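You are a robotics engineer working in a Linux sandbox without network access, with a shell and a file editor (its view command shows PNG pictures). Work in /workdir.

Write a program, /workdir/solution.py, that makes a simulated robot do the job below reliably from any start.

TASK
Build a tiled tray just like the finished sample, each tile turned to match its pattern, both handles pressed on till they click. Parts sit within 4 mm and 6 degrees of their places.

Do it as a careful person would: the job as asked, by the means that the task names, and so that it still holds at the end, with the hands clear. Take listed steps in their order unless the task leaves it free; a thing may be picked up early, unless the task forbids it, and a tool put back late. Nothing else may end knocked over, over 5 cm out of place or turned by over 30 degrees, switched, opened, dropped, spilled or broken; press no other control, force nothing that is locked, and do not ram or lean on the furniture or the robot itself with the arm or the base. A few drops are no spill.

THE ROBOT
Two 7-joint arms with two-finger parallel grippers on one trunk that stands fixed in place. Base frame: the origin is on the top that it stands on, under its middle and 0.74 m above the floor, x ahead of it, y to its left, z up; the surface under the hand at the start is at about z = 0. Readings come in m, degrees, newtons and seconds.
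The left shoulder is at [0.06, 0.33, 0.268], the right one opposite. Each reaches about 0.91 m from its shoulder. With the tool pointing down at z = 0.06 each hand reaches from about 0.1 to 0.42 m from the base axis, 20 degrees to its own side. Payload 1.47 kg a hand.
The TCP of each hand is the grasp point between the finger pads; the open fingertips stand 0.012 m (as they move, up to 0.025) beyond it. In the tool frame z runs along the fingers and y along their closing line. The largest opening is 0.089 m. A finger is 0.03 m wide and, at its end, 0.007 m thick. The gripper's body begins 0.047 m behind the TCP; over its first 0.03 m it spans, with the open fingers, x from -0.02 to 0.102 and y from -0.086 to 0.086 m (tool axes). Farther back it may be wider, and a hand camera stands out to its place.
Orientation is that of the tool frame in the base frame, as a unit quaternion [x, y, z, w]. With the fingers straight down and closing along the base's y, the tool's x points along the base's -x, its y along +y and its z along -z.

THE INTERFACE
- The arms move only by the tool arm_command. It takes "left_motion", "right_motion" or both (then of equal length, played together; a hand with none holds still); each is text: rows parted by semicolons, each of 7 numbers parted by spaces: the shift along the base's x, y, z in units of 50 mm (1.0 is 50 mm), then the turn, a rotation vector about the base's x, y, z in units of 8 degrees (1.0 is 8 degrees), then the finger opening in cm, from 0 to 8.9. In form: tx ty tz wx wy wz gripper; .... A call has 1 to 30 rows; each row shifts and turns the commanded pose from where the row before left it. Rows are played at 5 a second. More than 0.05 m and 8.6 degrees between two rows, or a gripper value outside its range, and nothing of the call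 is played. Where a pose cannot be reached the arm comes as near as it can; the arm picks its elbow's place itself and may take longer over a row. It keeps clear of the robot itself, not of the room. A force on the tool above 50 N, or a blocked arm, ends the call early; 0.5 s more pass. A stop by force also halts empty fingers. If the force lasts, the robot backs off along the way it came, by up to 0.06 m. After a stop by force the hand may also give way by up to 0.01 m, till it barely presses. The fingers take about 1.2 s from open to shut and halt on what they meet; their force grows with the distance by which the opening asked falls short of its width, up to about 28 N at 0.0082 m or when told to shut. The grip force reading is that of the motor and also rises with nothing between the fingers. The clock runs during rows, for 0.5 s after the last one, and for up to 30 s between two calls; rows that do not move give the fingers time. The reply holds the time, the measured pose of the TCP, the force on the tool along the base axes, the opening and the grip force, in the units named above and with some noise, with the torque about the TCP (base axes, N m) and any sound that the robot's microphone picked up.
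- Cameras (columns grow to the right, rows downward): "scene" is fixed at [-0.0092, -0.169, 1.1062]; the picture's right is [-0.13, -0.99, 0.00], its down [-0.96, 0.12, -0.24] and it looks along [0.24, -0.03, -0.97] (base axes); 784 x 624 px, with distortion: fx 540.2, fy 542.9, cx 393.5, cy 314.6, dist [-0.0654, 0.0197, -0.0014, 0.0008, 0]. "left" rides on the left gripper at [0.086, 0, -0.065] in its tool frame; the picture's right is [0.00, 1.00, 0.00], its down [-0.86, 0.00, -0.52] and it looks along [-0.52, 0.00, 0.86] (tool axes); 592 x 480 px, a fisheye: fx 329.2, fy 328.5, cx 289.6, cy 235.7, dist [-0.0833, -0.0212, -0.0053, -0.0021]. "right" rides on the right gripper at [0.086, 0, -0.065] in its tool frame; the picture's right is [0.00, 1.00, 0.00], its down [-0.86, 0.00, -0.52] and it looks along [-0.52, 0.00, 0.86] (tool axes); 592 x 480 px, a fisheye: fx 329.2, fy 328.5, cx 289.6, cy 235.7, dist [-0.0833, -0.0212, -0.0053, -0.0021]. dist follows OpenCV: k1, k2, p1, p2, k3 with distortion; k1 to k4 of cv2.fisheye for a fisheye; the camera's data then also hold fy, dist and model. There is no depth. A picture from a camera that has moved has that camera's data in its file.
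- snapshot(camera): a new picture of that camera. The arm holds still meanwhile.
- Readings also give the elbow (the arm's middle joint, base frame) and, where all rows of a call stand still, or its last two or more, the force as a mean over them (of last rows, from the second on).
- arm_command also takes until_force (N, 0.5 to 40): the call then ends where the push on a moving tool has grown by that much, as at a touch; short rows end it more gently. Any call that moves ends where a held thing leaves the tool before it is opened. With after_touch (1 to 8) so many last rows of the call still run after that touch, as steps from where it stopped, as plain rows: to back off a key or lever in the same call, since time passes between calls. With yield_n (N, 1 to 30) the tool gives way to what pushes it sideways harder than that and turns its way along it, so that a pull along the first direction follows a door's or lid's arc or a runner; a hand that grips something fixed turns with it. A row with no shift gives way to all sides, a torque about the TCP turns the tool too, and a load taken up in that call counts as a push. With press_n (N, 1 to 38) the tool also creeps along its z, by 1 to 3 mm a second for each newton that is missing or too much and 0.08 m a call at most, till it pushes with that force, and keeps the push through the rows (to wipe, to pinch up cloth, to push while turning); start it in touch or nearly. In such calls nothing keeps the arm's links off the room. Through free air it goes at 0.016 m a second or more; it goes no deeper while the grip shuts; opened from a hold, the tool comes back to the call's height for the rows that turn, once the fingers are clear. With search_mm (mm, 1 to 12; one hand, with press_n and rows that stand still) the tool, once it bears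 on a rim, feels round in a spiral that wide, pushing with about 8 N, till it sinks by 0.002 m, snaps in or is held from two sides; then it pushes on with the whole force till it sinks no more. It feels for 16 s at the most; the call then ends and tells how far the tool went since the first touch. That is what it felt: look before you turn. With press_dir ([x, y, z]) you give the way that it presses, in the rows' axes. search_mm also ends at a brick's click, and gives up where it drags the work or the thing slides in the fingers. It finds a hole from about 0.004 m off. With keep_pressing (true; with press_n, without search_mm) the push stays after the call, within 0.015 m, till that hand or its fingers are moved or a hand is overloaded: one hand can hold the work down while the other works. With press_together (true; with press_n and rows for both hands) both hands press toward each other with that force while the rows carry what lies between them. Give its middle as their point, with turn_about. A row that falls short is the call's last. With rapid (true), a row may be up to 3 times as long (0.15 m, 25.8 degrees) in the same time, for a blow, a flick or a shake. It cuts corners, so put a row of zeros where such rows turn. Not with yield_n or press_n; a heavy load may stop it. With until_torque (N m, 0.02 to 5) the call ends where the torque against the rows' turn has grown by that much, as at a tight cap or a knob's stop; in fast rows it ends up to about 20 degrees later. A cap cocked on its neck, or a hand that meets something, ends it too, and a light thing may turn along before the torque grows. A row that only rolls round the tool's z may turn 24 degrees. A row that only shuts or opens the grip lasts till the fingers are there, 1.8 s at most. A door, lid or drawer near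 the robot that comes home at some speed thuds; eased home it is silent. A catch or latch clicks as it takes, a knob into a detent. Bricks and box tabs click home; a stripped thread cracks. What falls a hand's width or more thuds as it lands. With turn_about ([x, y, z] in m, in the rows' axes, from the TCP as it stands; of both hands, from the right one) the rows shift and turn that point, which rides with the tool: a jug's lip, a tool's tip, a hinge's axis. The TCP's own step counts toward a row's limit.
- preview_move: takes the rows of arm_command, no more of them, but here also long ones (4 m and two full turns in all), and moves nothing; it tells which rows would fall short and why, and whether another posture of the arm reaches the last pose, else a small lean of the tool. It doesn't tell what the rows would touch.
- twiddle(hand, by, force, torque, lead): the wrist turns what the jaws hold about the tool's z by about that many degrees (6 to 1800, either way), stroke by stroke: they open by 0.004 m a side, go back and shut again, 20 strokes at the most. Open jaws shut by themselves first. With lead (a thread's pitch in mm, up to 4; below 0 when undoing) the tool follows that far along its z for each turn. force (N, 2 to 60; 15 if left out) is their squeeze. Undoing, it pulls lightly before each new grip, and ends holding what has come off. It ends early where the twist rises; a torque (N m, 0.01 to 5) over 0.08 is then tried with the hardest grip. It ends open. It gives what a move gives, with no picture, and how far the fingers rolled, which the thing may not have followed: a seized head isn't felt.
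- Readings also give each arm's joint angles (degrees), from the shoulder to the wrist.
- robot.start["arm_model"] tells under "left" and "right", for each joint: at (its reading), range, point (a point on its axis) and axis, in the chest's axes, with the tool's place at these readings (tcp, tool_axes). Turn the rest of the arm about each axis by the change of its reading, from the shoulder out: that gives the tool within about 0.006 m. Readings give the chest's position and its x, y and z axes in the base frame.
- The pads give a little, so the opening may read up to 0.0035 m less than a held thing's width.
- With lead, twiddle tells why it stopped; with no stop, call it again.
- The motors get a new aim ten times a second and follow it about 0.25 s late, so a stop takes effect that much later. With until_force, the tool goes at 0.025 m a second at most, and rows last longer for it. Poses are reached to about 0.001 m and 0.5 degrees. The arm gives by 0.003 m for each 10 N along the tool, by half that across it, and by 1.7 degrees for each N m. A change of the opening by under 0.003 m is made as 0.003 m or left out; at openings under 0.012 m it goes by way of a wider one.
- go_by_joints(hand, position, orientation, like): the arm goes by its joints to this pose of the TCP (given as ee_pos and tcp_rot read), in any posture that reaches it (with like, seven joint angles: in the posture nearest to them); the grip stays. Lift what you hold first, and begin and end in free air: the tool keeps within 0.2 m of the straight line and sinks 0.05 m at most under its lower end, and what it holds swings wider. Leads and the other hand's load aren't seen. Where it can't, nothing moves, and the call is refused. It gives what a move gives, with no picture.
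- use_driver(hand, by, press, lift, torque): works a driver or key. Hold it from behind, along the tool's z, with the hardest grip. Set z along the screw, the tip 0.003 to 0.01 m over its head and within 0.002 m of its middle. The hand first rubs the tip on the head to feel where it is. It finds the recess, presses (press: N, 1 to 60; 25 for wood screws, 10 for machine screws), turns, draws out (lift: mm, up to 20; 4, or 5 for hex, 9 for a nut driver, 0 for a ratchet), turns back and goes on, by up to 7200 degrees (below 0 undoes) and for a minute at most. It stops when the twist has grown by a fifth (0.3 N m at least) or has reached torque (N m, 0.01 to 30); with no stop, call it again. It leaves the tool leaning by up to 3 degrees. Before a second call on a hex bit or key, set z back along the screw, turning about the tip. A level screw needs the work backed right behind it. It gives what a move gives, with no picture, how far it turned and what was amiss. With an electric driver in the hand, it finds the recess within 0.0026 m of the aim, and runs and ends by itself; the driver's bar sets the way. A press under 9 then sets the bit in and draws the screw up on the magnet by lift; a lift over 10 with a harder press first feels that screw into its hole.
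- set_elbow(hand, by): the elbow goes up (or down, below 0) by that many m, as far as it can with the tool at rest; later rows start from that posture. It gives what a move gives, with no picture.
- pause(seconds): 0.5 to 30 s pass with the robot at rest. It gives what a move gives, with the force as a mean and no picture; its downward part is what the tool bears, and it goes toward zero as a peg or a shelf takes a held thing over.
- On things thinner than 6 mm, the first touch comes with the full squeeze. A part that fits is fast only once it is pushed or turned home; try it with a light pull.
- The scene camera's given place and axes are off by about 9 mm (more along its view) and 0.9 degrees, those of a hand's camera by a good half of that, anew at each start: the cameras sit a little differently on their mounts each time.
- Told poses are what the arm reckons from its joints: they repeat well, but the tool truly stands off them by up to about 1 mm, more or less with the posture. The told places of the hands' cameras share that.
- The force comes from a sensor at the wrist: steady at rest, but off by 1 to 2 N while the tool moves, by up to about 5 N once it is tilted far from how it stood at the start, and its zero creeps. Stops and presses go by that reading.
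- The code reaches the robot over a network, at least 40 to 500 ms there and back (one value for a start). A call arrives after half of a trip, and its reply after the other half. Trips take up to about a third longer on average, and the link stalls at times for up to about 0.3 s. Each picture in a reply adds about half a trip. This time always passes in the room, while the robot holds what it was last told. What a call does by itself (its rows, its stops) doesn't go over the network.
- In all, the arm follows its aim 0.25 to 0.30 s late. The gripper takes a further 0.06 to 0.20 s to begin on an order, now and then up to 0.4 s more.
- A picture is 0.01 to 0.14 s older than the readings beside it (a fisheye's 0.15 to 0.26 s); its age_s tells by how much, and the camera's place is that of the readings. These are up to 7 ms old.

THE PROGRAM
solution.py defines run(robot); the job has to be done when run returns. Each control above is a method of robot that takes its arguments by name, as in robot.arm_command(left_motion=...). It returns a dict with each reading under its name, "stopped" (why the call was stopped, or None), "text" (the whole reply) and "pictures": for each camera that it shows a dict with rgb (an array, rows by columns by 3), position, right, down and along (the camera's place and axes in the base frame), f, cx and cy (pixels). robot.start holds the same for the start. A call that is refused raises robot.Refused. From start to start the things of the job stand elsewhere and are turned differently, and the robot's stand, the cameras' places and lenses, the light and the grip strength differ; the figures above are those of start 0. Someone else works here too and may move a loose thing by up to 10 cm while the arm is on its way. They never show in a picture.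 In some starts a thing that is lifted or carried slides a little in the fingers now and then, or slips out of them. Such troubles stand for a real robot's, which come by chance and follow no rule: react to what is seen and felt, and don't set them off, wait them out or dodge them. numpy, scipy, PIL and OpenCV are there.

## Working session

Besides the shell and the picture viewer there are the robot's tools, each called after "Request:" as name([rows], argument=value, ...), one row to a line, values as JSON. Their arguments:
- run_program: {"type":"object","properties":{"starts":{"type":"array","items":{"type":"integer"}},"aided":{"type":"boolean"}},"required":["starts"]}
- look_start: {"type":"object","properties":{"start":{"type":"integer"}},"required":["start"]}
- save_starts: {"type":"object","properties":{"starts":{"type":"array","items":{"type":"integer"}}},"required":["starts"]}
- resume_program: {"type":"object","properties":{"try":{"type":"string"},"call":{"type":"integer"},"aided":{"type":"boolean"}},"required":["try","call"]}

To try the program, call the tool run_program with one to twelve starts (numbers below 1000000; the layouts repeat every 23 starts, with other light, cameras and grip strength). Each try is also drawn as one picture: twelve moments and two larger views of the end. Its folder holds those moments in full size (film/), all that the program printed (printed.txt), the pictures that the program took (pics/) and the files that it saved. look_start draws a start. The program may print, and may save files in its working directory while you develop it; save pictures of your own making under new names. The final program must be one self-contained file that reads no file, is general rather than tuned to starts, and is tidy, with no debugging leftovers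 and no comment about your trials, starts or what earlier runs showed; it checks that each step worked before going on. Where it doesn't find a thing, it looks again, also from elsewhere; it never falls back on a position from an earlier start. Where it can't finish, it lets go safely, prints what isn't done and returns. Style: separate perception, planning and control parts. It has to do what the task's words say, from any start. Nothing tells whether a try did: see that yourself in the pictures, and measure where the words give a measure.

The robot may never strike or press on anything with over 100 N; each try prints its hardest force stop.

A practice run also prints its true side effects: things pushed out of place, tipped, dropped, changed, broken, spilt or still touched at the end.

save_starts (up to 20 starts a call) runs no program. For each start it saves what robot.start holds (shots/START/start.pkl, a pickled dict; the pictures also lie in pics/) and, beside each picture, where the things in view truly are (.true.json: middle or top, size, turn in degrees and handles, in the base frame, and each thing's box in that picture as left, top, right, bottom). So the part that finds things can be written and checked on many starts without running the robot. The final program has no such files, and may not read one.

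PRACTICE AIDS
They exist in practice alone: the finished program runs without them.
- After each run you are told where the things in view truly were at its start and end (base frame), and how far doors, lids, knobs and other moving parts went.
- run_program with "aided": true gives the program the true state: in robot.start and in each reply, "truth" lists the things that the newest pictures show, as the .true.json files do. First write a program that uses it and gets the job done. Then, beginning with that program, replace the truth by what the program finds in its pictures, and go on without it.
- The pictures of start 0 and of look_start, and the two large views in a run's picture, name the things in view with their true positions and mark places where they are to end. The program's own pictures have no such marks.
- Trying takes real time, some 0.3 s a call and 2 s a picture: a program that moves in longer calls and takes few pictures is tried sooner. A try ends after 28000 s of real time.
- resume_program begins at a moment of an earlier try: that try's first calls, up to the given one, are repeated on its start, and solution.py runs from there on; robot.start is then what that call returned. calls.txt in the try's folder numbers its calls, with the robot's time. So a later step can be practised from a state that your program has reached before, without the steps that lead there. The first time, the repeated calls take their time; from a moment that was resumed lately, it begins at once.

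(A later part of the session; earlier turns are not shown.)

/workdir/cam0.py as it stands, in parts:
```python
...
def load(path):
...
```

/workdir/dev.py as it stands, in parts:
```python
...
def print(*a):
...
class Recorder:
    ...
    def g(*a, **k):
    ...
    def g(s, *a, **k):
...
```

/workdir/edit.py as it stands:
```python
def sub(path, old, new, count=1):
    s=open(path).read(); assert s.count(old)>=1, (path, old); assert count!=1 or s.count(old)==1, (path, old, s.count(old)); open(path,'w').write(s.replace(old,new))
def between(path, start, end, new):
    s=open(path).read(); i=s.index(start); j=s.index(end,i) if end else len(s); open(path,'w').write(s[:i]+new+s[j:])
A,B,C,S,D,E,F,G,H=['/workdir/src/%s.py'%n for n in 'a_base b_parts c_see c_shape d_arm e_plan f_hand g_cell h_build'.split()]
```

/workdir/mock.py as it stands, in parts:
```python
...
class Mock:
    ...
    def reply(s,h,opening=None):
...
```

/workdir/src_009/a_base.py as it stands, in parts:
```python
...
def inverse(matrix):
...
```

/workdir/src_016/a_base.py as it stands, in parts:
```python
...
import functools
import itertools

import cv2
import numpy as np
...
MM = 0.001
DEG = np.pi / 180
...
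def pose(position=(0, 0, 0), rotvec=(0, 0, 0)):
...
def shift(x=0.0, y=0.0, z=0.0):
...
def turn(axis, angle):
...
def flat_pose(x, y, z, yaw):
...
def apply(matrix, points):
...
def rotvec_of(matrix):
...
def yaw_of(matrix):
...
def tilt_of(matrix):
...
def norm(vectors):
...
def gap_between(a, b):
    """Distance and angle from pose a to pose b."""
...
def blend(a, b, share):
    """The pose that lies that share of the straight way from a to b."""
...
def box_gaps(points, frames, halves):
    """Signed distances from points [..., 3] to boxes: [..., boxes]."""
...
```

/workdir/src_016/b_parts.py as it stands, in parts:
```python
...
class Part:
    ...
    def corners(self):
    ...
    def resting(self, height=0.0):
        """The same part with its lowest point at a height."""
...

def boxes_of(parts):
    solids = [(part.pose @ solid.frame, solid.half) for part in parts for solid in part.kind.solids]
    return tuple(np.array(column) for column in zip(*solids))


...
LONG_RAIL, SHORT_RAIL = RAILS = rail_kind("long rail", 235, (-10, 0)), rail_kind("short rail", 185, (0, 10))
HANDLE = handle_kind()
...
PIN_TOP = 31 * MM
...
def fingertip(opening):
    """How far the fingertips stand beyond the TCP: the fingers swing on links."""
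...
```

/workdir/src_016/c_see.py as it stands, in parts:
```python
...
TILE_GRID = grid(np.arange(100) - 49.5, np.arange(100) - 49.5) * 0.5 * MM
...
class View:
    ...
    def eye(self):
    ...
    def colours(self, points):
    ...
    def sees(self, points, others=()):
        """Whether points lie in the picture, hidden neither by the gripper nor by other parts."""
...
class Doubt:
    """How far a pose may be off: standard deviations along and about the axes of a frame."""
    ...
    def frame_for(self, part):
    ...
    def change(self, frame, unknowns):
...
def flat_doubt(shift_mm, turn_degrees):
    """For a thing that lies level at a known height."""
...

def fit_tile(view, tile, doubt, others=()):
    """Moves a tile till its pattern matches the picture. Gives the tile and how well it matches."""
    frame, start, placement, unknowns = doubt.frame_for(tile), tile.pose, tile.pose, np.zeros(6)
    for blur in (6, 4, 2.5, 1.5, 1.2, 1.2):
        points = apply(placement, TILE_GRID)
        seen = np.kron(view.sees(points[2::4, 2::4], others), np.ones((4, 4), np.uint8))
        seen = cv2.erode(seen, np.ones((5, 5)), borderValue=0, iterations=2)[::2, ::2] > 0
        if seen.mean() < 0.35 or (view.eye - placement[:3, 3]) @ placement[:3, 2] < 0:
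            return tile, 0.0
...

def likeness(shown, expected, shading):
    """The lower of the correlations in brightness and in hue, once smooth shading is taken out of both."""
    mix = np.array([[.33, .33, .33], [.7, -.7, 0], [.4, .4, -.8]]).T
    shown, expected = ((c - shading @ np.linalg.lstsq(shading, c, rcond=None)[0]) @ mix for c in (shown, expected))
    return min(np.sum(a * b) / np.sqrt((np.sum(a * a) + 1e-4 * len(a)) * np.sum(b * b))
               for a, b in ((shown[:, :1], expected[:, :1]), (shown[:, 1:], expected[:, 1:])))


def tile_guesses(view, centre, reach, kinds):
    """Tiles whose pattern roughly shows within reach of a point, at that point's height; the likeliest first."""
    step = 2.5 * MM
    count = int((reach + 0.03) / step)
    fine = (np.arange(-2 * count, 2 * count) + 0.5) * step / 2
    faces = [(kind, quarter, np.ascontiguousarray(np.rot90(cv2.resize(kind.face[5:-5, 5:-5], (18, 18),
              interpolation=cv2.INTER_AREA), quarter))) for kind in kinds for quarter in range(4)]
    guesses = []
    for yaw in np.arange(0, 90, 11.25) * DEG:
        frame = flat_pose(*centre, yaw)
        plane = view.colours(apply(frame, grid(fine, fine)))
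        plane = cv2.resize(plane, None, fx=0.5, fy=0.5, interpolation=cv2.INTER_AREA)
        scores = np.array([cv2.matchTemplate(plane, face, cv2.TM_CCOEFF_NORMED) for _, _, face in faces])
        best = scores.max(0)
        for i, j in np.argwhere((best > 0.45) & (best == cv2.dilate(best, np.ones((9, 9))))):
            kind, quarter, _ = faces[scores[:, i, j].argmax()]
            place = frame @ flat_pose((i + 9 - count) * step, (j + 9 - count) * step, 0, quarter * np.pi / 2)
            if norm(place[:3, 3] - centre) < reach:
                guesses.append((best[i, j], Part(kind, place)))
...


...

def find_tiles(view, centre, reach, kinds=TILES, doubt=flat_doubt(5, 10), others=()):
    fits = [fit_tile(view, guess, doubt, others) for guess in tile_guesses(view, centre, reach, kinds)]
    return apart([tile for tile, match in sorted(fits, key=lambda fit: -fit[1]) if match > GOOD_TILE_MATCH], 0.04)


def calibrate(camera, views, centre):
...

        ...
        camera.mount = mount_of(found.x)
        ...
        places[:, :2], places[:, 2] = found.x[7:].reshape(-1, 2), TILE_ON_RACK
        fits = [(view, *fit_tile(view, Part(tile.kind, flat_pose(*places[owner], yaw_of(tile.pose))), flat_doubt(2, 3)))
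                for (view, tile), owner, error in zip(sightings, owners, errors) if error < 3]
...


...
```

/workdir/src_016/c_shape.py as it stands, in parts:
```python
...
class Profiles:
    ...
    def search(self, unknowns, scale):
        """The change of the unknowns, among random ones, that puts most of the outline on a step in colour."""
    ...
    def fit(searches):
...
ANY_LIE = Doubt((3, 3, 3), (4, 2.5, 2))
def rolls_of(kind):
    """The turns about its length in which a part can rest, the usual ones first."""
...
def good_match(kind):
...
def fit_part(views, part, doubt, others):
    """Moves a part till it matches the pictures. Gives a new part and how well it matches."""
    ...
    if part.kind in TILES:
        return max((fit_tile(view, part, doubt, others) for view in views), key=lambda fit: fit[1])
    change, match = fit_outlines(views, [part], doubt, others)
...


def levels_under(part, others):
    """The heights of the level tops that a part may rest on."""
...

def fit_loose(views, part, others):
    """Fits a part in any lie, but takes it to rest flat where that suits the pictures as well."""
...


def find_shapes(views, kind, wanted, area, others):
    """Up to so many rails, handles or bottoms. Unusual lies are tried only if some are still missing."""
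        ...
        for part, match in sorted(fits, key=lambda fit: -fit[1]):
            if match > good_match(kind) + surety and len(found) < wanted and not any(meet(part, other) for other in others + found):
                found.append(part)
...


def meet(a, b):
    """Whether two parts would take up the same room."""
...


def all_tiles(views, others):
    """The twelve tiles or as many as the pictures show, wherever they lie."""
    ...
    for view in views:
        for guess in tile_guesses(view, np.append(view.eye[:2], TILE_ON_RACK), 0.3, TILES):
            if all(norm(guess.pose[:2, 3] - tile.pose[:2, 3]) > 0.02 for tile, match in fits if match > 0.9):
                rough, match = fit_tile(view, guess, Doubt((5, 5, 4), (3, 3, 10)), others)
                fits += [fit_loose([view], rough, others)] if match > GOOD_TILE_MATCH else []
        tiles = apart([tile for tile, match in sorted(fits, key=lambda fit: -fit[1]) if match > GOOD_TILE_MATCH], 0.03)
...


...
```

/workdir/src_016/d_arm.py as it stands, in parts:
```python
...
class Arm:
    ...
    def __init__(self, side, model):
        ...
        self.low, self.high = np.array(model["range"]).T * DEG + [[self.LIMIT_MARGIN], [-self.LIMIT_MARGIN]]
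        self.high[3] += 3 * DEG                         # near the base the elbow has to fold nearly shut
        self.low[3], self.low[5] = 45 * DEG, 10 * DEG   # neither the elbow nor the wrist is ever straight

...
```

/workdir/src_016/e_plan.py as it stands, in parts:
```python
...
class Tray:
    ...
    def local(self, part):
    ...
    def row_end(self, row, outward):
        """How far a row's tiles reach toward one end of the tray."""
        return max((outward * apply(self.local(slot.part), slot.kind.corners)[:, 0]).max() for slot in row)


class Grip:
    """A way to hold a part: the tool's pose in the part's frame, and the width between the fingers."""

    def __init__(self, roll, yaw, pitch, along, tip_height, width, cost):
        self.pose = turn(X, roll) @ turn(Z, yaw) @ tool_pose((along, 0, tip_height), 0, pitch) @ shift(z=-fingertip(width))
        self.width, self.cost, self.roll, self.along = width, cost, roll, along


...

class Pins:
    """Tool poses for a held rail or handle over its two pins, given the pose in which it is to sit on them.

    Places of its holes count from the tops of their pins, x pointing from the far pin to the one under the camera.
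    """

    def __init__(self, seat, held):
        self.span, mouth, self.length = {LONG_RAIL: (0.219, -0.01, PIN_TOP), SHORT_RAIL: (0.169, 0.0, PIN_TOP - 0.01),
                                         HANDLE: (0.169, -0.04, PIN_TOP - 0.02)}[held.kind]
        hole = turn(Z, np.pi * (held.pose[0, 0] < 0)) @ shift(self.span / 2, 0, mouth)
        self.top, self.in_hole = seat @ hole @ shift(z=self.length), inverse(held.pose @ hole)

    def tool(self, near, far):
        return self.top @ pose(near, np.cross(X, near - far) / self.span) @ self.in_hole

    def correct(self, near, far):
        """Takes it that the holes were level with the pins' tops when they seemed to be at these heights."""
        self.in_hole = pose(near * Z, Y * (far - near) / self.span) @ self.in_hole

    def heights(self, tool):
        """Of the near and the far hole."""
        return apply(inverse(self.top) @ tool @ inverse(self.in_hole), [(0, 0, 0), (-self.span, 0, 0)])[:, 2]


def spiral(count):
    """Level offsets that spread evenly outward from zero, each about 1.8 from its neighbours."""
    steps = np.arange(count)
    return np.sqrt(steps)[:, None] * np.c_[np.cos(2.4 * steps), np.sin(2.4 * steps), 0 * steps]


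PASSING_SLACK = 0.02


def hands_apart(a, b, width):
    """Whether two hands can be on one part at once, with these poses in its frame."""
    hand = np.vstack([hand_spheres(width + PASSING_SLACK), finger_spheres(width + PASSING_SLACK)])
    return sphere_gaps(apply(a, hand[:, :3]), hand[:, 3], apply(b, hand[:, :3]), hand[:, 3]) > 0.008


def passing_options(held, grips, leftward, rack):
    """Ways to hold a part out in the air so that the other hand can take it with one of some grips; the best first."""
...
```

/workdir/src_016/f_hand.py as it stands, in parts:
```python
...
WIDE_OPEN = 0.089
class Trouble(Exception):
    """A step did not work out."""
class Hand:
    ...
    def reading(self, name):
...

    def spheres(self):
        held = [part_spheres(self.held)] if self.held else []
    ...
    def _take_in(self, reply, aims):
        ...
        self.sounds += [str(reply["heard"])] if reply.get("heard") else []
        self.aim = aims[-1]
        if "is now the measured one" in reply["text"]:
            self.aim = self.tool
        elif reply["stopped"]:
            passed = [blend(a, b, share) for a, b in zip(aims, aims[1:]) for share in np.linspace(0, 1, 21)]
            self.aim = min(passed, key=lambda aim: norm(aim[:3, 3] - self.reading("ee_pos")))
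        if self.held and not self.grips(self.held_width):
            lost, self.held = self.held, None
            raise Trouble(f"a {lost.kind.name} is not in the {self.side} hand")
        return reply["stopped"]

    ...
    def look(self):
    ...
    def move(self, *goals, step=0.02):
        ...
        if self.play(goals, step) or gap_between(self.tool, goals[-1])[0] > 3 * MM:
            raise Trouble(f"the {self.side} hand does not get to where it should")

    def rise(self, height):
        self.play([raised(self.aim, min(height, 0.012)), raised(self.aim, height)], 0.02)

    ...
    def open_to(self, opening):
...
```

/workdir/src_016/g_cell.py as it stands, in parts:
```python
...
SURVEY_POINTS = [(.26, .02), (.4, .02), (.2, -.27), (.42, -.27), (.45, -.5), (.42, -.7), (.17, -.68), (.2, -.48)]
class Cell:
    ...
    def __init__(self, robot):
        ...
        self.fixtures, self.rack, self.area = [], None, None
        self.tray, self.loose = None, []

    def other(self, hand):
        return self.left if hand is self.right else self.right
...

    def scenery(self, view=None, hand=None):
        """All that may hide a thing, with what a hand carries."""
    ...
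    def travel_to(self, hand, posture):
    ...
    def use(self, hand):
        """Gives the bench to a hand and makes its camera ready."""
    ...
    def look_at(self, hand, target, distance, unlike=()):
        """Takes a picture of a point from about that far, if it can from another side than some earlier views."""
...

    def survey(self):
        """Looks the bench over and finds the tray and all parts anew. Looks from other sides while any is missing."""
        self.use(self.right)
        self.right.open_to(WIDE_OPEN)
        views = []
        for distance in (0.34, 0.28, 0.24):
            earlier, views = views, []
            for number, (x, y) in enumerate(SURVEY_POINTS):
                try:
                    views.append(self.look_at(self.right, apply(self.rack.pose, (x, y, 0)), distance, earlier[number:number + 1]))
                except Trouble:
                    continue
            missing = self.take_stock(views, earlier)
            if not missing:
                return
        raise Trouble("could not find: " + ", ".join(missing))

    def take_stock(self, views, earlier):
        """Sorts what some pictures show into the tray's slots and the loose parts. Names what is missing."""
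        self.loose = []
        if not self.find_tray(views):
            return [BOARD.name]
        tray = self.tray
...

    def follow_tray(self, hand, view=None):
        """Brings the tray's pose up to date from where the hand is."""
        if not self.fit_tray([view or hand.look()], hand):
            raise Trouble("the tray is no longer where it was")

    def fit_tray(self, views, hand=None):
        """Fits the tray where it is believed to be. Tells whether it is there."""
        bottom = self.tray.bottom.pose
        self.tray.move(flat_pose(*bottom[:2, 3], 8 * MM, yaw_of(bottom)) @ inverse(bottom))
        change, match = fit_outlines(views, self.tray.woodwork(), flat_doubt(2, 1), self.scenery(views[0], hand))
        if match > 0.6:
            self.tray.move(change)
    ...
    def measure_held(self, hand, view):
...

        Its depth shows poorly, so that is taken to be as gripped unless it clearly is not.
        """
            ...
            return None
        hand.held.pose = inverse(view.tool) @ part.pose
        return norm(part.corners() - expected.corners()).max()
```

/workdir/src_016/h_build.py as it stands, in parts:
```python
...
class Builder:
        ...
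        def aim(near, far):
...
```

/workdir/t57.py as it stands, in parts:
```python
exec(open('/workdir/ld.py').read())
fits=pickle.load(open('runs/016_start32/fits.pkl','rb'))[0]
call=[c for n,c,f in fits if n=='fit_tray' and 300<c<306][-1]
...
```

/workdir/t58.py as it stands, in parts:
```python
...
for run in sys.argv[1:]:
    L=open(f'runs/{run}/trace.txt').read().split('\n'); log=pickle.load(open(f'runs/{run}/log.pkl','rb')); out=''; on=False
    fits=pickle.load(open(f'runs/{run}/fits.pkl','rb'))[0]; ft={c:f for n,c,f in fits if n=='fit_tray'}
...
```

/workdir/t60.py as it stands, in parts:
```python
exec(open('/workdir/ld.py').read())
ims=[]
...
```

```bash
cd /workdir; cat > t62.py <<'E'
exec(open('/workdir/ld.py').read())
# rotation of the commanded pose after a touch
log=pickle.load(open('runs/016_start18/log.pkl','rb'))
seen=set()
for i,(n,k,r) in enumerate(log):
    if isinstance(r,dict) and r.get('stopped'):
        key=re.sub(r'[\d.]+','N',r['stopped'])
        if key not in seen:
            seen.add(key); print(i,n,{a:b for a,b in k.items() if 'motion' not in a},'|',r['stopped'],'|',r['text'][-700:],'\n')
for run in ('016_start17','016_start14','016_start32'):
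  log=pickle.load(open(f'runs/{run}/log.pkl','rb'))
  for i,(n,k,r) in enumerate(log):
    if isinstance(r,dict) and r.get('stopped'):
        key=re.sub(r'[\d.]+','N',r['stopped'])
        if key not in seen:
            seen.add(key); print(run,i,n,{a:b for a,b in k.items() if 'motion' not in a},'|',r['stopped'],'\n')
E
python t62.py; cat t61.py | head -60; sed -n 80,140p ld.py
```

```text
49 arm_command {'until_force': 2} | stopped in row 15 (right hand): the force on the tool changed by as much as was asked; the commanded pose now lies on the row's line, as far along as the tool got | 36.6, -0.7, 78.8, 90.7]
left_elbow: [0.0109, 0.2119, 0.5371]
right_ee_pos: [0.2969, -0.2005, 0.0775]
right_tcp_rot: [0.999, 0.016, -0.037, 0.0]
right_contact_force: [-0.4, 0.0, -0.1]
right_torque: [0.01, -0.09, 0.01]
right_gripper_width: 0.016
right_gripper_force: 26.6
right_joint angles: [26.8, -20.4, 0.9, 164.5, 3.5, 39.8, 23.0]
right_elbow: [0.0131, -0.353, 0.561]
right joints allow a turn about the tool's z of: [200.0, -250.0]
chest position: [-0.0, 0.0002, 0.2681]
chest axes: [[1.0, 0.0, 0.0], [0.0, 1.0, 0.0], [0.0, 0.0, 1.0]]
stopped in row 15 (right hand): the force on the tool changed by as much as was asked; the commanded pose now lies on the row's line, as far along as the tool got 

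016_start17 138 go_by_joints {'hand': 'right', 'position': [0.3160795941460955, -0.3307387795637418, 0.08768079099423651], 'like': [-1.3151062276326868, -29.441190214988065, 1.4427650181281224, 169.8044314374961, 1.0174138660760952, 39.58555111103481, -11.999999999999991], 'orientation': [0.9952630042155899, 0.09721674988518424, 0.0003635611028024127, 0.0005690385264476624]} | stopped (right hand): the held thing left the tool; the commanded pose is now the measured one 

016_start17 386 arm_command {} | stopped in row 4 (right hand): the held thing left the tool; the commanded pose is now the measured one 

016_start17 1095 arm_command {'until_force': 5} | stopped in row 9 (right hand): the force on the tool passed its limit at 88 N (the readings are from after the stop); the commanded pose is now the measured one 

016_start32 152 arm_command {'until_force': 3} | stopped in row 9 (left hand): the force on the tool changed by as much as was asked; the commanded pose now lies on the row's line, as far along as the tool got 

import sys,re,numpy as np,glob
from scipy.optimize import minimize
data=[]
for f in sorted(glob.glob('runs/01[56]_*/trace.txt')):
    if '015_start18' in f: continue
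    seq=None; nl=0
    for l in open(f):
        if l.startswith('FILL'): kind=l[5]
        if l.startswith('MOUNT'): seq=[]; nl+=1
        if 'heights <find' in l and seq is not None:
            v=float(l.split('[')[1].split(']')[0].split()[0]); seq.append(v<-3)
            if v<-3: data.append((kind if nl>1 else 'f',len(seq)-1)); seq=None
k=np.arange(40); S=.55*np.sqrt(k)[:,None]*np.c_[np.cos(2.4*k),np.sin(2.4*k)]
E=np.random.default_rng(0).normal(size=(4000,2))
def nll(p,idx):
    e=E*np.abs(p[2:4])+p[:2]; P=1/(1+np.exp((np.linalg.norm(e[:,None]-S,axis=2)-p[4])/.15))
    first=(np.cumprod(np.c_[np.ones(len(e)),1-P[:,:-1]],1)*P).mean(0)
    return -np.log(first[idx]+1e-4).sum()
for kinds in ('f','ls','h'):
    idx=[i for kd,i in data if kd in kinds]; print(kinds,sorted(idx))
    for R in (.6,.8,1.,1.2):
        r=minimize(lambda p:nll(np.r_[p,R],idx),[-1,-.1,.7,.5],method='Nelder-Mead'); print('  R',R,r.x.round(2),round(r.fun,1))
    """a Cell, a hand and the views as they were at a recorded fit"""
    vs,fits=load_run(name); f=[f for n,c,f in fits if n==what and c==call][0]
    r=_R(); r.start=pickle.load(open('/workdir/shots/0/start.pkl','rb')); c=Cell(r); sc=unpk(f['scenery'])
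    c.fixtures=[p for p in sc if p.kind is FIXTURES]; c.rack=[p for p in sc if p.kind is RACK][0]; c.area=BENCH_TOP+(0,c.rack.pose[1,3])
    n=0
    if f['tray']:
        tp=unpk(f['tray']); c.tray=Tray(tp[0]); n=len(tp)
        for p in tp[1:]: min((s for s in c.tray.slots if s.kind is p.kind),key=lambda s:norm(s.start[:3,3]-c.tray.local(p)[:3,3])).part=p
    c.loose=sc[3+n:]; h=c.right
    if f.get('held'): h.held=unpk(f['held'])[0]; h.held_width=f.get('width',0)
    return c,h,[vs[i] for i in f['views']]
def show_hits(view,parts,others,doubt=None,scale=1.3):
    im=cv2.resize(np.ascontiguousarray(view.picture['rgb'][...,::-1]),None,fx=scale,fy=scale,interpolation=cv2.INTER_CUBIC)
    doubt=doubt or flat_doubt(2,1); others=[o for o in others if o not in parts]
    pr=Profiles([view],parts,others,doubt,doubt.frame_for(parts[0]),3,.0007)
    P=np.vstack([outline_points(view,p,parts,others)[0] for p in parts]); hits=pr.steps[:,abs(pr.offsets)<=1].max(1); lev=pr.leverage().max(1)
    for (u,v),h,w in zip((view.project(P)+.5)*scale-.5,hits,pr.weights): cv2.circle(im,(int(u),int(v)),1+int(w>.5),(int(255*(1-h)),int(255*h),int(255*(1-h))),-1)
    cv2.putText(im,str((hits@pr.leverage()).round(2)),(5,20),0,.6,(0,255,255),2)
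    return im
```

```bash
cd /workdir; cat > t63.py <<'E'
exec(open('/workdir/ld.py').read())
s=pickle.load(open('shots/0/start.pkl','rb'))
print(np.array(s['arm_model']['right']['range']).T)
# handles: where the near dip succeeded against the pitch correction
for f in sorted(glob.glob('runs/01[56]_*/trace.txt')):
    if '015_start18' in f: continue
    seq=None
    for l in open(f):
        if l.startswith('FILL'): kind=l[5]
        if l.startswith('MOUNT'): seq=[]; T=[]
        if 'heights <touch' in l: T.append([float(x) for x in l.split('[')[1].split(']')[0].split()])
        if 'heights <find' in l and seq is not None:
            v=float(l.split('[')[1].split(']')[0].split()[0]); seq.append(v<-3)
            if v<-3:
                k=len(seq)-1; S=.55*np.sqrt(k)*np.array([np.cos(2.4*k),np.sin(2.4*k)])
                if kind=='h': print(f[5:16],kind,k,S,'near %.1f far %.1f'%(T[0][0],T[1][1]),'pitch %.2f'%((T[1][1]-T[0][0])/169/DEG), 'dx %.2f'%((T[1][1]-T[0][0])/169*40))
                seq=None
E
python t63.py; grep -h "measure_held" runs/016_start18/trace.txt | tail -12; grep -A14 PRESS_HANDLE runs/016_start14/trace.txt | head -40 | sed 's/ q\[[^]]*\]//' | cut -c1-150
```

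```text
[[-175. -116. -175.   -3. -175.  -95. -175.]
 [ 175.  118.  175.  181.  175.  178.  175.]]
       fit_part <measure_held m1.00 moved [-0.27 -0.18 -0.31] [-0.19 -0.17 -0.1 ]
       fit_part <measure_held m1.00 moved [-0.23 -0.21 -0.02] [-0.01  0.1  -0.1 ]
       fit_part <measure_held m1.00 moved [ 0.33 -0.18 -0.91] [-0.03 -0.33 -0.09]
       fit_part <measure_held m1.00 moved [ 0.45 -0.15 -0.06] [-0.    0.42 -0.12]
       fit_part <measure_held m1.00 moved [-0.16 -0.02 -6.26] [ 3.36 -2.34 -0.23]
       fit_part <measure_held m1.00 moved [-0.25 -0.05 -0.05] [ 0.2   0.4  -0.04]
       fit_part <measure_held m0.78 moved [-0.34 -0.45  1.14] [-0.55  2.35  0.08]
       fit_part <measure_held m0.90 moved [ 0.18 -0.48  0.01] [-0.33  1.23  0.13]
       fit_part <measure_held m1.00 moved [ 0.25 -0.34 -1.5 ] [-3.75  1.05  0.04]
       fit_part <measure_held m1.00 moved [ 0.27 -0.32 -0.13] [-0.04  0.43 -0.12]
       fit_part <measure_held m1.00 moved [ 0.11 -0.37  0.18] [-0.89  1.13 -0.15]
       fit_part <measure_held m1.00 moved [ 0.28 -0.48 -0.03] [-0.52  0.75 -0.02]
PRESS_HANDLE 
   #987 t1684 arm r p[ 363.1 -140.5  137.1] F[0.2, 0.1, -0.8] w0.0/22   
   #988 t1686 go_ r p[ 359.  -198.3  127.8] F[0.6, 0.1, -0.6] w0.0/23 offlike 0  
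   #989 snap 285
       fit_outlines <fit_tray m0.61 moved [ 1.61 -0.41  0.26] 0.23
   #990 t1689 arm r p[ 353.4 -108.3  108. ] F[0.4, 0.1, -0.7] w0.0/23   
   #991 t1693 arm r p[ 354.9 -107.3  100. ] F[0.5, 0.6, 1.5] w0.0/22 {'until_force': 30} stopped in row 16 (right hand): TOUCH 
       feel <press_handle [ 1.06  1.38 26.81] [0.18 0.01 0.18]
   #992 t1694 arm r p[ 353.4 -108.8  107.6] F[0.1, 0.3, -0.6] w0.0/22   
   #993 t1698 arm r p[ 354.4 -107.5  100. ] F[0.2, 0.2, 1.9] w0.0/22 {'until_force': 40} stopped in row 18 (right hand): TOUCH 
       feel <press_handle [ 0.56  1.18 26.81] [0.09 0.08 0.1 ]
   #994 t1699 arm r p[ 353.1 -108.7  107.1] F[-0.1, -0.1, -1.0] w0.0/22   
   #995 t1702 arm r p[ 354.5 -107.5   99.9] F[0.4, 0.3, 2.2] w0.0/22 {'until_force': 40} stopped in row 12 (right hand): TOUCH 
       feel <press_handle [ 0.66  1.18 26.71] [0.01 0.16 0.18]
   #996 t1703 arm r p[ 353.2 -108.4  106.7] F[0.1, -0.3, -0.5] w0.0/22   
--
PRESS_HANDLE 
   #1018 t1741 arm r p[ 200.2 -473.9  254.1] F[0.3, 0.1, -0.6] w0.0/20   
   #1019 t1743 go_ r p[ 361.2 -197.8  128.2] F[0.4, 0.1, -0.5] w0.0/20 offlike 0  
   #1020 snap 294
       fit_outlines <fit_tray m0.29 moved [-0.12  0.45 -0.02] -0.19
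>>> Setback: the tray is no longer where it was
   #1021 t1745 go_ l p[162.7 612.  299.5] F[0.3, 0.3, -0.2] w31.2/0 offlike 1  
   #1022 t1746 arm r p[ 361.2 -198.1  128.4] F[0.4, -0.1, -0.3] w4.0/0   
   #1023 t1747 arm r p[ 361.2 -198.2  142.8] F[0.2, -0.1, -0.8] w4.0/0   
   #1024 t1751 go_ r p[ 161.9 -611.9  299.8] F[0.3, 0.0, -0.7] w4.0/0 offlike 2  
>>> Not done: a handle is not mounted
Not done: a handle has not clicked on
>>> cpu 360 pics 294Traceback (most recent call last):
  File "/workdir/t63.py", line 16, in <module>
    if kind=='h': print(f[5:16],kind,k,S,'near %.1f far %.1f'%(T[0][0],T[1][1]),'pitch %.2f'%((T[1][1]-T[0][0])/169/DEG), 'dx %.2f'%((T[1][1]-T[0][0])/169*40))
                                                               ~^^^
IndexError: list index out of range
```

```bash
cd /workdir; sed -i "s/if kind=='h': print/if kind=='h' and len(T)>1: print/" t63.py; python t63.py; python pins.py 016_start18 016_start7 016_start23 016_start45 | cut -c1-1500
```

```text
[[-175. -116. -175.   -3. -175.  -95. -175.]
 [ 175.  118.  175.  181.  175.  178.  175.]]
016_start14 h 4 [-1.08 -0.19] near 0.6 far -0.1 pitch -0.22 dx -0.16
016_start18 h 7 [-0.67 -1.29] near 2.0 far -2.2 pitch -1.41 dx -0.99
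016_start18 h 0 [0. 0.] near 1.6 far -1.8 pitch -1.17 dx -0.82
016_start23 h 9 [-1.53  0.63] near 3.5 far -5.2 pitch -2.94 dx -2.05
016_start23 h 4 [-1.08 -0.19] near 3.6 far -5.2 pitch -2.98 dx -2.08
016_start23 h 7 [-0.67 -1.29] near 2.0 far -2.3 pitch -1.46 dx -1.02
016_start23 h 1 [-0.41  0.37] near 1.9 far -1.6 pitch -1.17 dx -0.81
016_start45 h 12 [-1.65 -0.96] near 3.3 far -4.7 pitch -2.71 dx -1.89
016_start45 h 9 [-1.53  0.63] near 1.0 far 6.8 pitch 1.97 dx 1.38
016_start7/ h 1 [-0.41  0.37] near 1.7 far -3.4 pitch -1.71 dx -1.20
016_start7/ h 9 [-1.53  0.63] near -0.3 far -0.8 pitch -0.17 dx -0.12
016_start18  |lr#42: T0.2 T0.7 -5.4* -4.8* (0.3) |lr#94: T0.7 T3.4 -0.5 -0.5 -0.4 -0.1 -4.2* -7.9* (1.2) |ct#130: (-0.1) |bt#147: (1.7) |bt#164: (1.1) |ct#180: (-0.1) |ct#196: (0.6) |bt#213: (1.0) |bt#229: (0.5) |ct#245: (-0.1) |bt#261: (1.3) |ft#277: (0.6) |ft#292: (0.1) |bt#307: (0.5) |sr#347: T-0.5 T-1.1 -0.8 -1.4 -0.7 -0.6 -6.4* -2.7 0.4 1.3 -1.4 -0.1 -1.0 -2.8 -3.1* (20.0) (15.2) (13.2) (13.3) (13.1) (14.3) (13.6) (13.6) (13.0) (14.9) !the short rail does not go down on |sr#436: T-0.5 T-0.4 -0.2 -0.9 -0.3 -0.5 -5.3* -2.3 -3.2* (1.8) |sr#499: T0.3 T-0.9 -0.7 -0.7 -0.5 -0.5 -6.0* -0.7 0.5 0.1 -8.3* (2.9) |h[#559: T2.0 T-2.2 -1.7 -1.9 -2.5 -1.1 -2.0 -1.6 -1.5 -5.8* 1.0 -3.0* (1.3) |h[#629: T1.6 T-1.8 -5.7* -5.4* (1.2)
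016_start7  |lr#41: T0.2 T0.7 -4.7* -6.1* (0.9) |lr#79: T0.4 T1.3 -1.2 -1.0 -1.2 -1.0 -4.6* -6.5* (1.2) |ct#129: (0.1) |bt#145: (1.0) |bt#161: (0.8) |ct#177: (0.1) |ct#193: (0.6) |bt#209: (2.1) |bt#225: (-0.1) |ct#241: (0.1) |bt#257: (0.1) |ft#272: !a flower tile is not in the left ha !a flower tile is not in the left ha |ft#348: !a flower tile is not in the left ha |ft#393: (0.2) |ft#409: !the flower tile does not sit in the |ft#444: (-0.2) |bt#460: (1.5) |sr#500: T-1.2 T-0.3 0.1 -0.1 -0.4 -0.2 -6.2* -0.7 0.7 -1.4 0.4 -1.2 -1.6 -2.2 -4.1* (17.0) (11.2) (8.6) (9.5) (8.7) (8.8) (10.0) (9.8) (12.1) (8.1) !the short rail does not go down on |sr#591: T-0.1 T-0.4 -6.1* 2.1 -1.1 -5.1* (11.8) (14.0) (15.0) (15.3) (16.2) (0.7) !a short rail is not in the right ha |sr#685: T-0.4 T-0.8 -0.8 -1.0 -1.3 -0.6 -5.0* -7.6* (1.3) |h[#736: T1.7 T-3.4 -1.7 -3.0* -4.7* (1.4) |h[#790: T-2.5 T-1.0 -0.1 -0.2 -0.0 0.2 -0.6 0.1 -0.6 0.2 0.1 -1.8 -0.0 -0.1 -0.3 -0.3 -1.1 -0.1 -0.1 -2.2 -0.3 -0.1 -0.1 -0.3 -1.9 -0.1 -0.4 -1.5 -0.2 -1.1 -0.1 -0.6 !the handle does not find its pin !a handle is not in the right hand |h[#907: T-0.3 T-0.8 -1.4 -2.1 -1.3 -1.4 -2.8 -0.9 -2.2 -1.4 -1.0 -5.3* 2.5 -6.2* (1.7)
016_start23  |lr#42: T0.9 T0.0 -6.1* -4.8* (0.1) |lr#69: T4.2 !the long rail finds no pin under it |lr#110: T0.8 T-0.0 -1.0 -1.1 -0.8 -0.3 -4.7* -1.2 -8.6* (3.5) |ct#148: (0.9) |bt#165: (1.1) |bt#183: !a border tile is not in the right h |bt#223: (1.0) |ct#239: (0.3) |ct#255: (0.3) |bt#275: (0.4) |bt#292: (0.6) !a corner tile is not in the right h |ct#338: (0.3) |bt#357: (1.3) |ft#375: (-0.0) |ft#390: (0.5) |bt#405: (0.5) |sr#447: T-0.0 T3.2 -1.0 -2.1 -1.1 -0.7 -5.6* -0.6 -0.7 0.1 -8.0* (2.9) |sr#516: T0.1 T-2.1 -5.5* -6.1* (9.2) (0.5) |h[#545: T3.5 T-5.2 -1.4 -2.0 -0.9 -0.2 -1.6 -0.5 -1.4 -1.0 -0.6 -4.3*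 -1.9 -1.9 -1.3 -1.5 -5.1* (6.9) (4.7) (4.7) (6.0) (5.4) (4.1) (5.5) (5.7) (4.4) (6.0) !the handle does not go down on its |h[#636: T3.6 T-5.2 -1.2 -1.9 -1.4 -0.2 -4.9* -2.7 -2.8 -1.2 0.4 -2.0 -1.7 -1.4 -1.3 -2.7 -2.9 -1.5 -3.2* (10.4) (7.4) (2.1) |h[#724: T0.2 T13.3 0.5 -0.2 0.5 0.2 -0.6 0.5 -0.2 -0.1 0.0 -1.4 0.1 0.2 -0.4 0.1 -1.3 0.0 0.1 -2.1 -0.2 0.0 0.2 -0.3 -3.0 -0.3 -0.3 -2.2 -0.3 -0.3 -0.3 -0.5 !the handle does not find its pin |h[#827: T2.0 T-2.3 -0.8 -0.8 -1.6 -0.2 -1.5 -1.1 -0.3 -5.5* 2.5 !the handle does not find its pin |h[#887: T1.9 T-1.6 -1.5 -3.8* 0.4 -6.3* (1.5)
016_start45  |lr#42: T0.7 T-0.0 -5.0* -5.2* (0.6) |lr#81: T0.4 T1.5 -5.0* -5.9* (0.6) |ct#111: (0.5) |bt#128: (1.3) |bt#146: (0.9) |ct#165: (0.7) !a corner tile is not in the right h |ct#208: (0.2) |bt#228: (0.9) |bt#244: (0.5) |ct#260: !a corner tile is not in the right h |ct#290: (0.4) |bt#309: (1.1) |ft#328: (-0.4) |ft#343: (0.3) |bt#358: !a border tile is not in the right h |bt#385: (0.4) |sr#429: T-0.5 T3.0 -1.4 -4.3* -2.3 -0.7 -0.5 1.0 -7.0* (3.0) |sr#493: T0.2 T-1.4 -1.1 -3.6* -8.7* (2.2) |h[#522: T3.3 T-4.7 -0.6 -1.7 -1.1 -0.3 -2.0 -0.3 -1.4 -1.6 -0.4 -2.0 -0.8 -0.6 -4.0* -0.6 -1.4 -0.4 -1.6 -1.0 -0.3 -1.7 -2.0 -5.3* (9.6) (8.2) (7.5) (7.7) (6.7) (3.9) !a handle is not in the right hand !a handle is not in the right hand !no hand can take a border tile |h[#699: T1.0 T6.8 -1.7 -1.9 -2.1 -1.3 -3.0 -1.0 -1.5 -2.3 -1.1 -5.2* -2.0 -3.1* (1.3)
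```

```bash
cd /workdir; cat > x5.py <<'E'
exec(open('edit.py').read())
# ---------- base, parts
sub(A,"import itertools\n","import itertools\nimport re\n")
sub(B,'''def boxes_of(parts):
    solids = [(part.pose @ solid.frame, solid.half) for part in parts for solid in part.kind.solids]
''','''def boxes_of(parts, pins=True):
    solids = [(part.pose @ solid.frame, solid.half) for part in parts for solid in (part.kind.solids if pins else part.kind.plain)]
''')
# ---------- tiles: joint fit
between(C,"def fit_tile(view, tile","def likeness(",'''def tile_evidence(view, tile, doubt, frame, blur, others):
    """Normal equations for the move that fits a tile's pattern to a picture, and how well it matches; None if hidden."""
    points = apply(tile.pose, TILE_GRID)
    seen = np.kron(view.sees(points[2::4, 2::4], others), np.ones((4, 4), np.uint8))
    seen = cv2.erode(seen, np.ones((5, 5)), borderValue=0, iterations=2)[::2, ::2] > 0
    if seen.mean() < 0.35 or (view.eye - tile.pose[:3, 3]) @ tile.pose[:3, 2] < 0:
        return None
    pixel = norm(view.eye - tile.pose[:3, 3]) / view.focal / (0.5 * MM)
    face = cv2.GaussianBlur(tile.kind.face, (0, 0), np.hypot(0.9 * pixel, blur), borderType=cv2.BORDER_REPLICATE)
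    shown = cv2.GaussianBlur(view.colours(points), (0, 0), blur, borderType=cv2.BORDER_REPLICATE)[::2, ::2][seen]
    points, expected = points[::2, ::2][seen], face[::2, ::2][seen]
    x, y = TILE_GRID[::2, ::2][seen][:, :2].T * 40
    shading = np.c_[x * 0 + 1, x, y, x * x, x * y, y * y]
    # Glare on the glaze veils the pattern, so its strength may vary over the tile.
    tinted = expected @ np.linalg.lstsq(np.c_[expected, shading], shown, rcond=None)[0][:3]
    terms = np.c_[expected, shading, tinted.mean(1)[:, None] * shading[:, 1:3]]
    solve = np.linalg.pinv(terms)
    tint = solve @ shown
    rest = shown - terms @ tint
    slopes = np.stack([g[::2, ::2][seen] @ tint[:3] for g in np.gradient(face, 0.5 * MM, axis=(0, 1))], 1)
    motions, sight = doubt.motions(frame, points) @ tile.pose[:3, :3], (points - view.eye) @ tile.pose[:3, :3]
    slides = motions[..., :2] - motions[..., 2:] * (sight[:, :2] / sight[:, 2:])[:, None]
    effects = -(slides @ slopes).reshape(len(points), -1)
    effects = (effects - terms @ (solve @ effects)).reshape(-1, 6, 3).transpose(1, 0, 2).reshape(6, -1)
    noise = 40 * rest.var() + 1e-6
    return effects @ effects.T / noise, effects @ rest.ravel() / noise, likeness(shown, expected, shading)


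def fit_tile(views, tile, doubt, others=()):
    """Moves a tile till its pattern matches the nearest pictures of it. Gives the tile and how well it matches."""
    frame, moved, unknowns, middle = doubt.frame_for(tile), tile, np.zeros(6), tile.pose[:3, 3]
    views = sorted(views, key=lambda view: norm(view.eye - middle) + (not view.sees(middle[None], others)[0]))[:4]
    for blur in (6, 4, 2.5, 1.5, 1.2, 1.2):
        evidence = list(filter(None, (tile_evidence(view, moved, doubt, frame, blur, others) for view in views)))
        if not evidence:
            return tile, 0.0
        firmness, pulls, matches = zip(*evidence)
        unknowns += np.linalg.solve(sum(firmness) + np.eye(6), sum(pulls) - unknowns)
        moved = Part(tile.kind, doubt.change(frame, unknowns) @ tile.pose)
    return moved, max(matches)


''')
between(C,"def tile_guesses(","    step = 2.5",'''def tile_guesses(view, centre, reach):
    """Tiles whose pattern roughly shows within reach of a point, at that point's height; the likeliest first."""
''')
sub(C,"for kind in kinds for quarter","for kind in TILES for quarter")
sub(C,'''def find_tiles(view, centre, reach, kinds=TILES, doubt=flat_doubt(5, 10), others=()):
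    fits = [fit_tile(view, guess, doubt, others) for guess in tile_guesses(view, centre, reach, kinds)]''','''def find_tiles(view, centre, reach):
    """The tiles that lie level within reach of a point, at that point's height."""
    fits = [fit_tile([view], guess, flat_doubt(5, 10)) for guess in tile_guesses(view, centre, reach)]''')
sub(C,"*fit_tile(view, Part(","*fit_tile([view], Part(")
sub(S,"return max((fit_tile(view, part, doubt, others) for view in views), key=lambda fit: fit[1])","return fit_tile(views, part, doubt, others)")
between(S,"def fit_loose(","def find_shapes(",'''def meet(part, others):
    """Whether a part would take up room that others have."""
    cores = [apply(part.pose @ solid.frame, list(itertools.product(
        *(np.linspace(3 * MM - half, half - 3 * MM, int(half / 0.007) + 2) for half in solid.half)))) for solid in part.kind.plain]
    return bool(others) and box_gaps(np.vstack(cores), *boxes_of(others, pins=False)).min() < 0


def fit_loose(views, part, others):
    """Fits a part in any lie, but takes it to rest flat where that suits the pictures as well."""
    others = [other for other in others if other is not part]
    free, match = fit_part(views, part, ANY_LIE, others)
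    level = flat_pose(*free.pose[:3, 3], yaw_of(free.pose))
    flat = min((Part(part.kind, level @ turn(X, roll)).resting(height)
                for roll in rolls_of(part.kind) for height in levels_under(free, others)),
               key=lambda model: np.ptp(model.corners() - free.corners(), axis=0).max()
               + gap_between(model.pose, free.pose)[0] + meet(model, others))
    if abs(flat.corners() - free.corners()).max() < 10 * MM and (part.kind not in TILES or tilt_of(free.pose) < 6 * DEG):
        flat, flat_match = fit_part(views, flat, flat_doubt(2, 1.5), others)
        if flat_match > match - 0.1:
            return flat, flat_match
    return free, match


''')
between(S,"def meet(a, b):","def all_tiles(","")
sub(S,"not any(meet(part, other) for other in others + found)","not meet(part, others + found)")
sub(S,"TILE_ON_RACK), 0.3, TILES):","TILE_ON_RACK), 0.3):")
sub(S,"fit_tile(view, guess, Doubt((5, 5, 4)","fit_tile([view], guess, Doubt((5, 5, 4)")
sub(S,"fits += [fit_loose([view], rough, others)]","fits += [fit_loose(views, rough, others)]")
# ---------- arm
sub(D,"self.high[3] += 3 * DEG                         #","self.high[3] += DEG                             #")
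# ---------- pins
between(E,"class Pins:","PASSING_SLACK = ",'''class Pins:
    """Tool poses for a held rail or handle over its two pins, given the pose in which it is to sit on them.

    End 0 is the one under the camera, and x points toward it. An offset (x, y of end 0, y of end 1) and
    two heights say where the holes are, counted from the tops of their pins.
    """

    def __init__(self, seat, held):
        self.span, self.mouth, self.length = {LONG_RAIL: (0.219, -0.01, PIN_TOP), SHORT_RAIL: (0.169, 0.0, PIN_TOP - 0.01),
                                              HANDLE: (0.169, -0.04, PIN_TOP - 0.02)}[held.kind]
        hole = turn(Z, np.pi * (held.pose[0, 0] < 0)) @ shift(self.span / 2, 0, self.mouth)
        self.top, self.in_hole = seat @ hole @ shift(z=self.length), inverse(held.pose @ hole)

    def tool(self, offset, heights):
        near, far = np.c_[[offset[0]] * 2, offset[1:], heights]
        return self.top @ pose(near, np.cross(X, near - far) / self.span) @ self.in_hole

    def hole(self, tool, end):
        """Where one hole is for a pose of the tool."""
        along = end * self.span * X
        return apply(inverse(self.top) @ tool @ inverse(self.in_hole), -along) + along

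    def correct(self, near, far):
        """Takes it that the holes were level with the pins' tops when they seemed to be at these heights."""
        self.in_hole = pose((near - self.mouth) * Z, Y * (far - near) / self.span) @ shift(z=self.mouth) @ self.in_hole


class PinSearch:
    """Weighted guesses at the offset for which the holes truly line up with the pins. Each dip narrows them down."""

    PLAY = 0.95 * MM
    END_SEEMS_SHORT = 1.0 * MM      # to the camera, which looks at it from above

    def __init__(self, chance):
        x, y, skew = chance.standard_t(4, (3, 4000)) * [[0.65], [0.55], [0.75]] * MM
        self.chance, self.guesses, self.weights = chance, np.c_[x - self.END_SEEMS_SHORT, y, y + skew], np.ones(len(x))

    def takes(self, spots, end):
        """For each guess, how likely a hole at some spots is to take its pin."""
        off = norm(spots[..., None, :] - self.guesses[:, [0, 1 + end]])
        return 0.5 + 0.5 * np.tanh((self.PLAY - off) / (0.3 * MM))

    def likeliest(self, end):
        """The best offset to try for one end; the far one is tried with the near one on its pin."""
        offsets = self.chance.choice(self.guesses, 300, p=self.weights / self.weights.sum())
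        if end == 0:
            offsets[:, 2] = offsets[:, 1]
        chances = np.prod([self.takes(offsets[:, [0, 1 + each]], each) for each in range(end + 1)], 0)
        return offsets[np.argmax(chances @ self.weights)]

    def note(self, spot, end, sank):
        chances = self.takes(spot, end)
        self.weights *= 0.002 + chances if sank else 1.03 - chances

    def middle(self):
        return np.average(self.guesses, 0, self.weights)


def spiral(count):
    """Offsets in a plane that spread evenly outward from zero, each about 1.8 from its neighbours."""
    steps = np.arange(count)
    return np.sqrt(steps)[:, None] * np.c_[np.cos(2.4 * steps), np.sin(2.4 * steps)]


''')
sub(E,'''        return max((outward * apply(self.local(slot.part), slot.kind.corners)[:, 0]).max() for slot in row)
''','''        return max((outward * apply(self.local(slot.part), slot.kind.corners)[:, 0]).max() for slot in row)

    def column(self, placement):
        """The slots in the three rows that are level with a tile's start."""
        return [min(row, key=lambda slot: abs(slot.start[0, 3] - placement[0, 3])) for row in self.rows]

    def gap_for(self, slot):
        """The room that the outer rows leave for a tile of the middle row."""
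        return sum(abs(apply(self.local(other.part), other.kind.corners)[:, 1]).min() for other in self.column(slot.start)[:2])
''')
# ---------- hand
between(F,"        self.aim = aims[-1]\n","        if self.held and not",'''        self.aim = aims[-1]
        row = re.search(r"row (\\d+)", reply["stopped"] or "")
        if "is now the measured one" in reply["text"] or (reply["stopped"] and not row):
            self.aim = self.tool
        elif row:       # the aim falls back to where the tool is, but stays turned as in that row
            last = min(int(row[1]), len(aims) - 1)
            passed = np.vstack([np.linspace(a[:3, 3], b[:3, 3], 21) for a, b in zip(aims, aims[1:])])
            self.aim = blend(aims[last - 1], aims[last], 0.7)
            self.aim[:3, 3] = passed[norm(passed - self.reading("ee_pos")).argmin()]
''')
sub(F,'''            raise Trouble(f"the {self.side} hand does not get to where it should")
''','''            raise Trouble(f"the {self.side} hand does not get to where it should")
        if gap_between(self.tool, self.aim)[1] > 0.35 * DEG:
            self.aim = pose(self.aim[:3, 3], rotvec_of(self.tool))
''')
sub(F,'''    def spheres(self):''','''    def heard_click(self):
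        """Whether something has clicked since this was last asked."""
        sounds, self.sounds = self.sounds, []
        return any(word in sound for sound in sounds for word in ("snap", "click"))

    def spheres(self):''')
# ---------- cell
sub(G,"        self.tray, self.loose = None, []\n","        self.tray, self.loose = None, []\n        self.chance = np.random.default_rng(0)\n")
sub(G,'''    def scenery(self,''','''    def take_away(self, part):
        self.loose = [other for other in self.loose if other is not part]
        for slot in self.tray.slots:
            slot.part = None if slot.part is part else slot.part

    def scenery(self,''')
between(G,"    def survey(self):","    def take_stock(",'''    def survey(self):
        """Finds the tray and all parts anew, looking from other sides while any is missing. Names what stays missing."""
        self.use(self.right)
        self.right.open_to(WIDE_OPEN)
        views, taken = [], {}
        for distance in (0.34, 0.28, 0.24):
            earlier, views = views, []
            looks = [("tray", self.tray.bottom.pose[:3, 3], 0.21)] * 2 if self.tray else []
            looks += [(point, apply(self.rack.pose, (*point, 0)), distance) for point in SURVEY_POINTS]
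            for name, target, away in looks:
                target = target + self.chance.uniform(-0.015, 0.015, 3) * (1, 1, 0)
                try:
                    views.append(self.look_at(self.right, target, away, taken.get(name, [])))
                    taken[name] = views[-1:]
                except Trouble:
                    continue
            missing = self.take_stock(views, earlier)
            if not missing:
                break
        return missing

''')
between(G,"    def follow_tray(","    def fit_tray(",'''    def follow_tray(self, hand, view=None):
        """Brings the tray's pose up to date from where the hand is. An empty hand may leave for a better look."""
        views, posture = [view or hand.look()], hand.posture
        while not self.fit_tray(views[-1:], hand):
            if hand.held or len(views) == 3:
                raise Trouble("the tray is no longer where it was")
            views.append(self.look_at(hand, self.tray.bottom.pose[:3, 3], 0.2, views))
        if len(views) > 1:
            self.travel_to(hand, posture)

''')
between(G,"        Its depth shows poorly","        hand.held.pose = inverse",'''        Its depth shows poorly, so that is taken to be as gripped unless it has clearly sunk or slid.
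        """
        kind, frame = hand.held.kind, view.tool @ shift(z=fingertip(hand.held_width) - 0.005)
        usual, wide = Doubt((3, 0.5, 0.3), (0.5, 1.5, 0.3), frame), Doubt((6, 0.5, 5), (2, 6, 0.5), frame)
        expected, others = Part(kind, view.tool @ hand.held.pose), self.scenery()
        free, free_match = fit_part([view], expected, wide, others)
        part, match = fit_part([view], expected, usual, others)
        slides = free.corners() - expected.corners()
        slid = (norm(slides).max() > 6 * MM or slides[:, 2].mean() < -2 * MM) if kind in TILES else norm(slides).max() > 14 * MM
        if free_match > good_match(kind) and (slid or match < 0.5):
            part = fit_part([view], free, wide, others)[0]
        elif match < (0.4 if kind in TILES else 0.5):       # a held tile often glares
            return None
''')
E
python x5.py && echo ok
```

```text
ok
```

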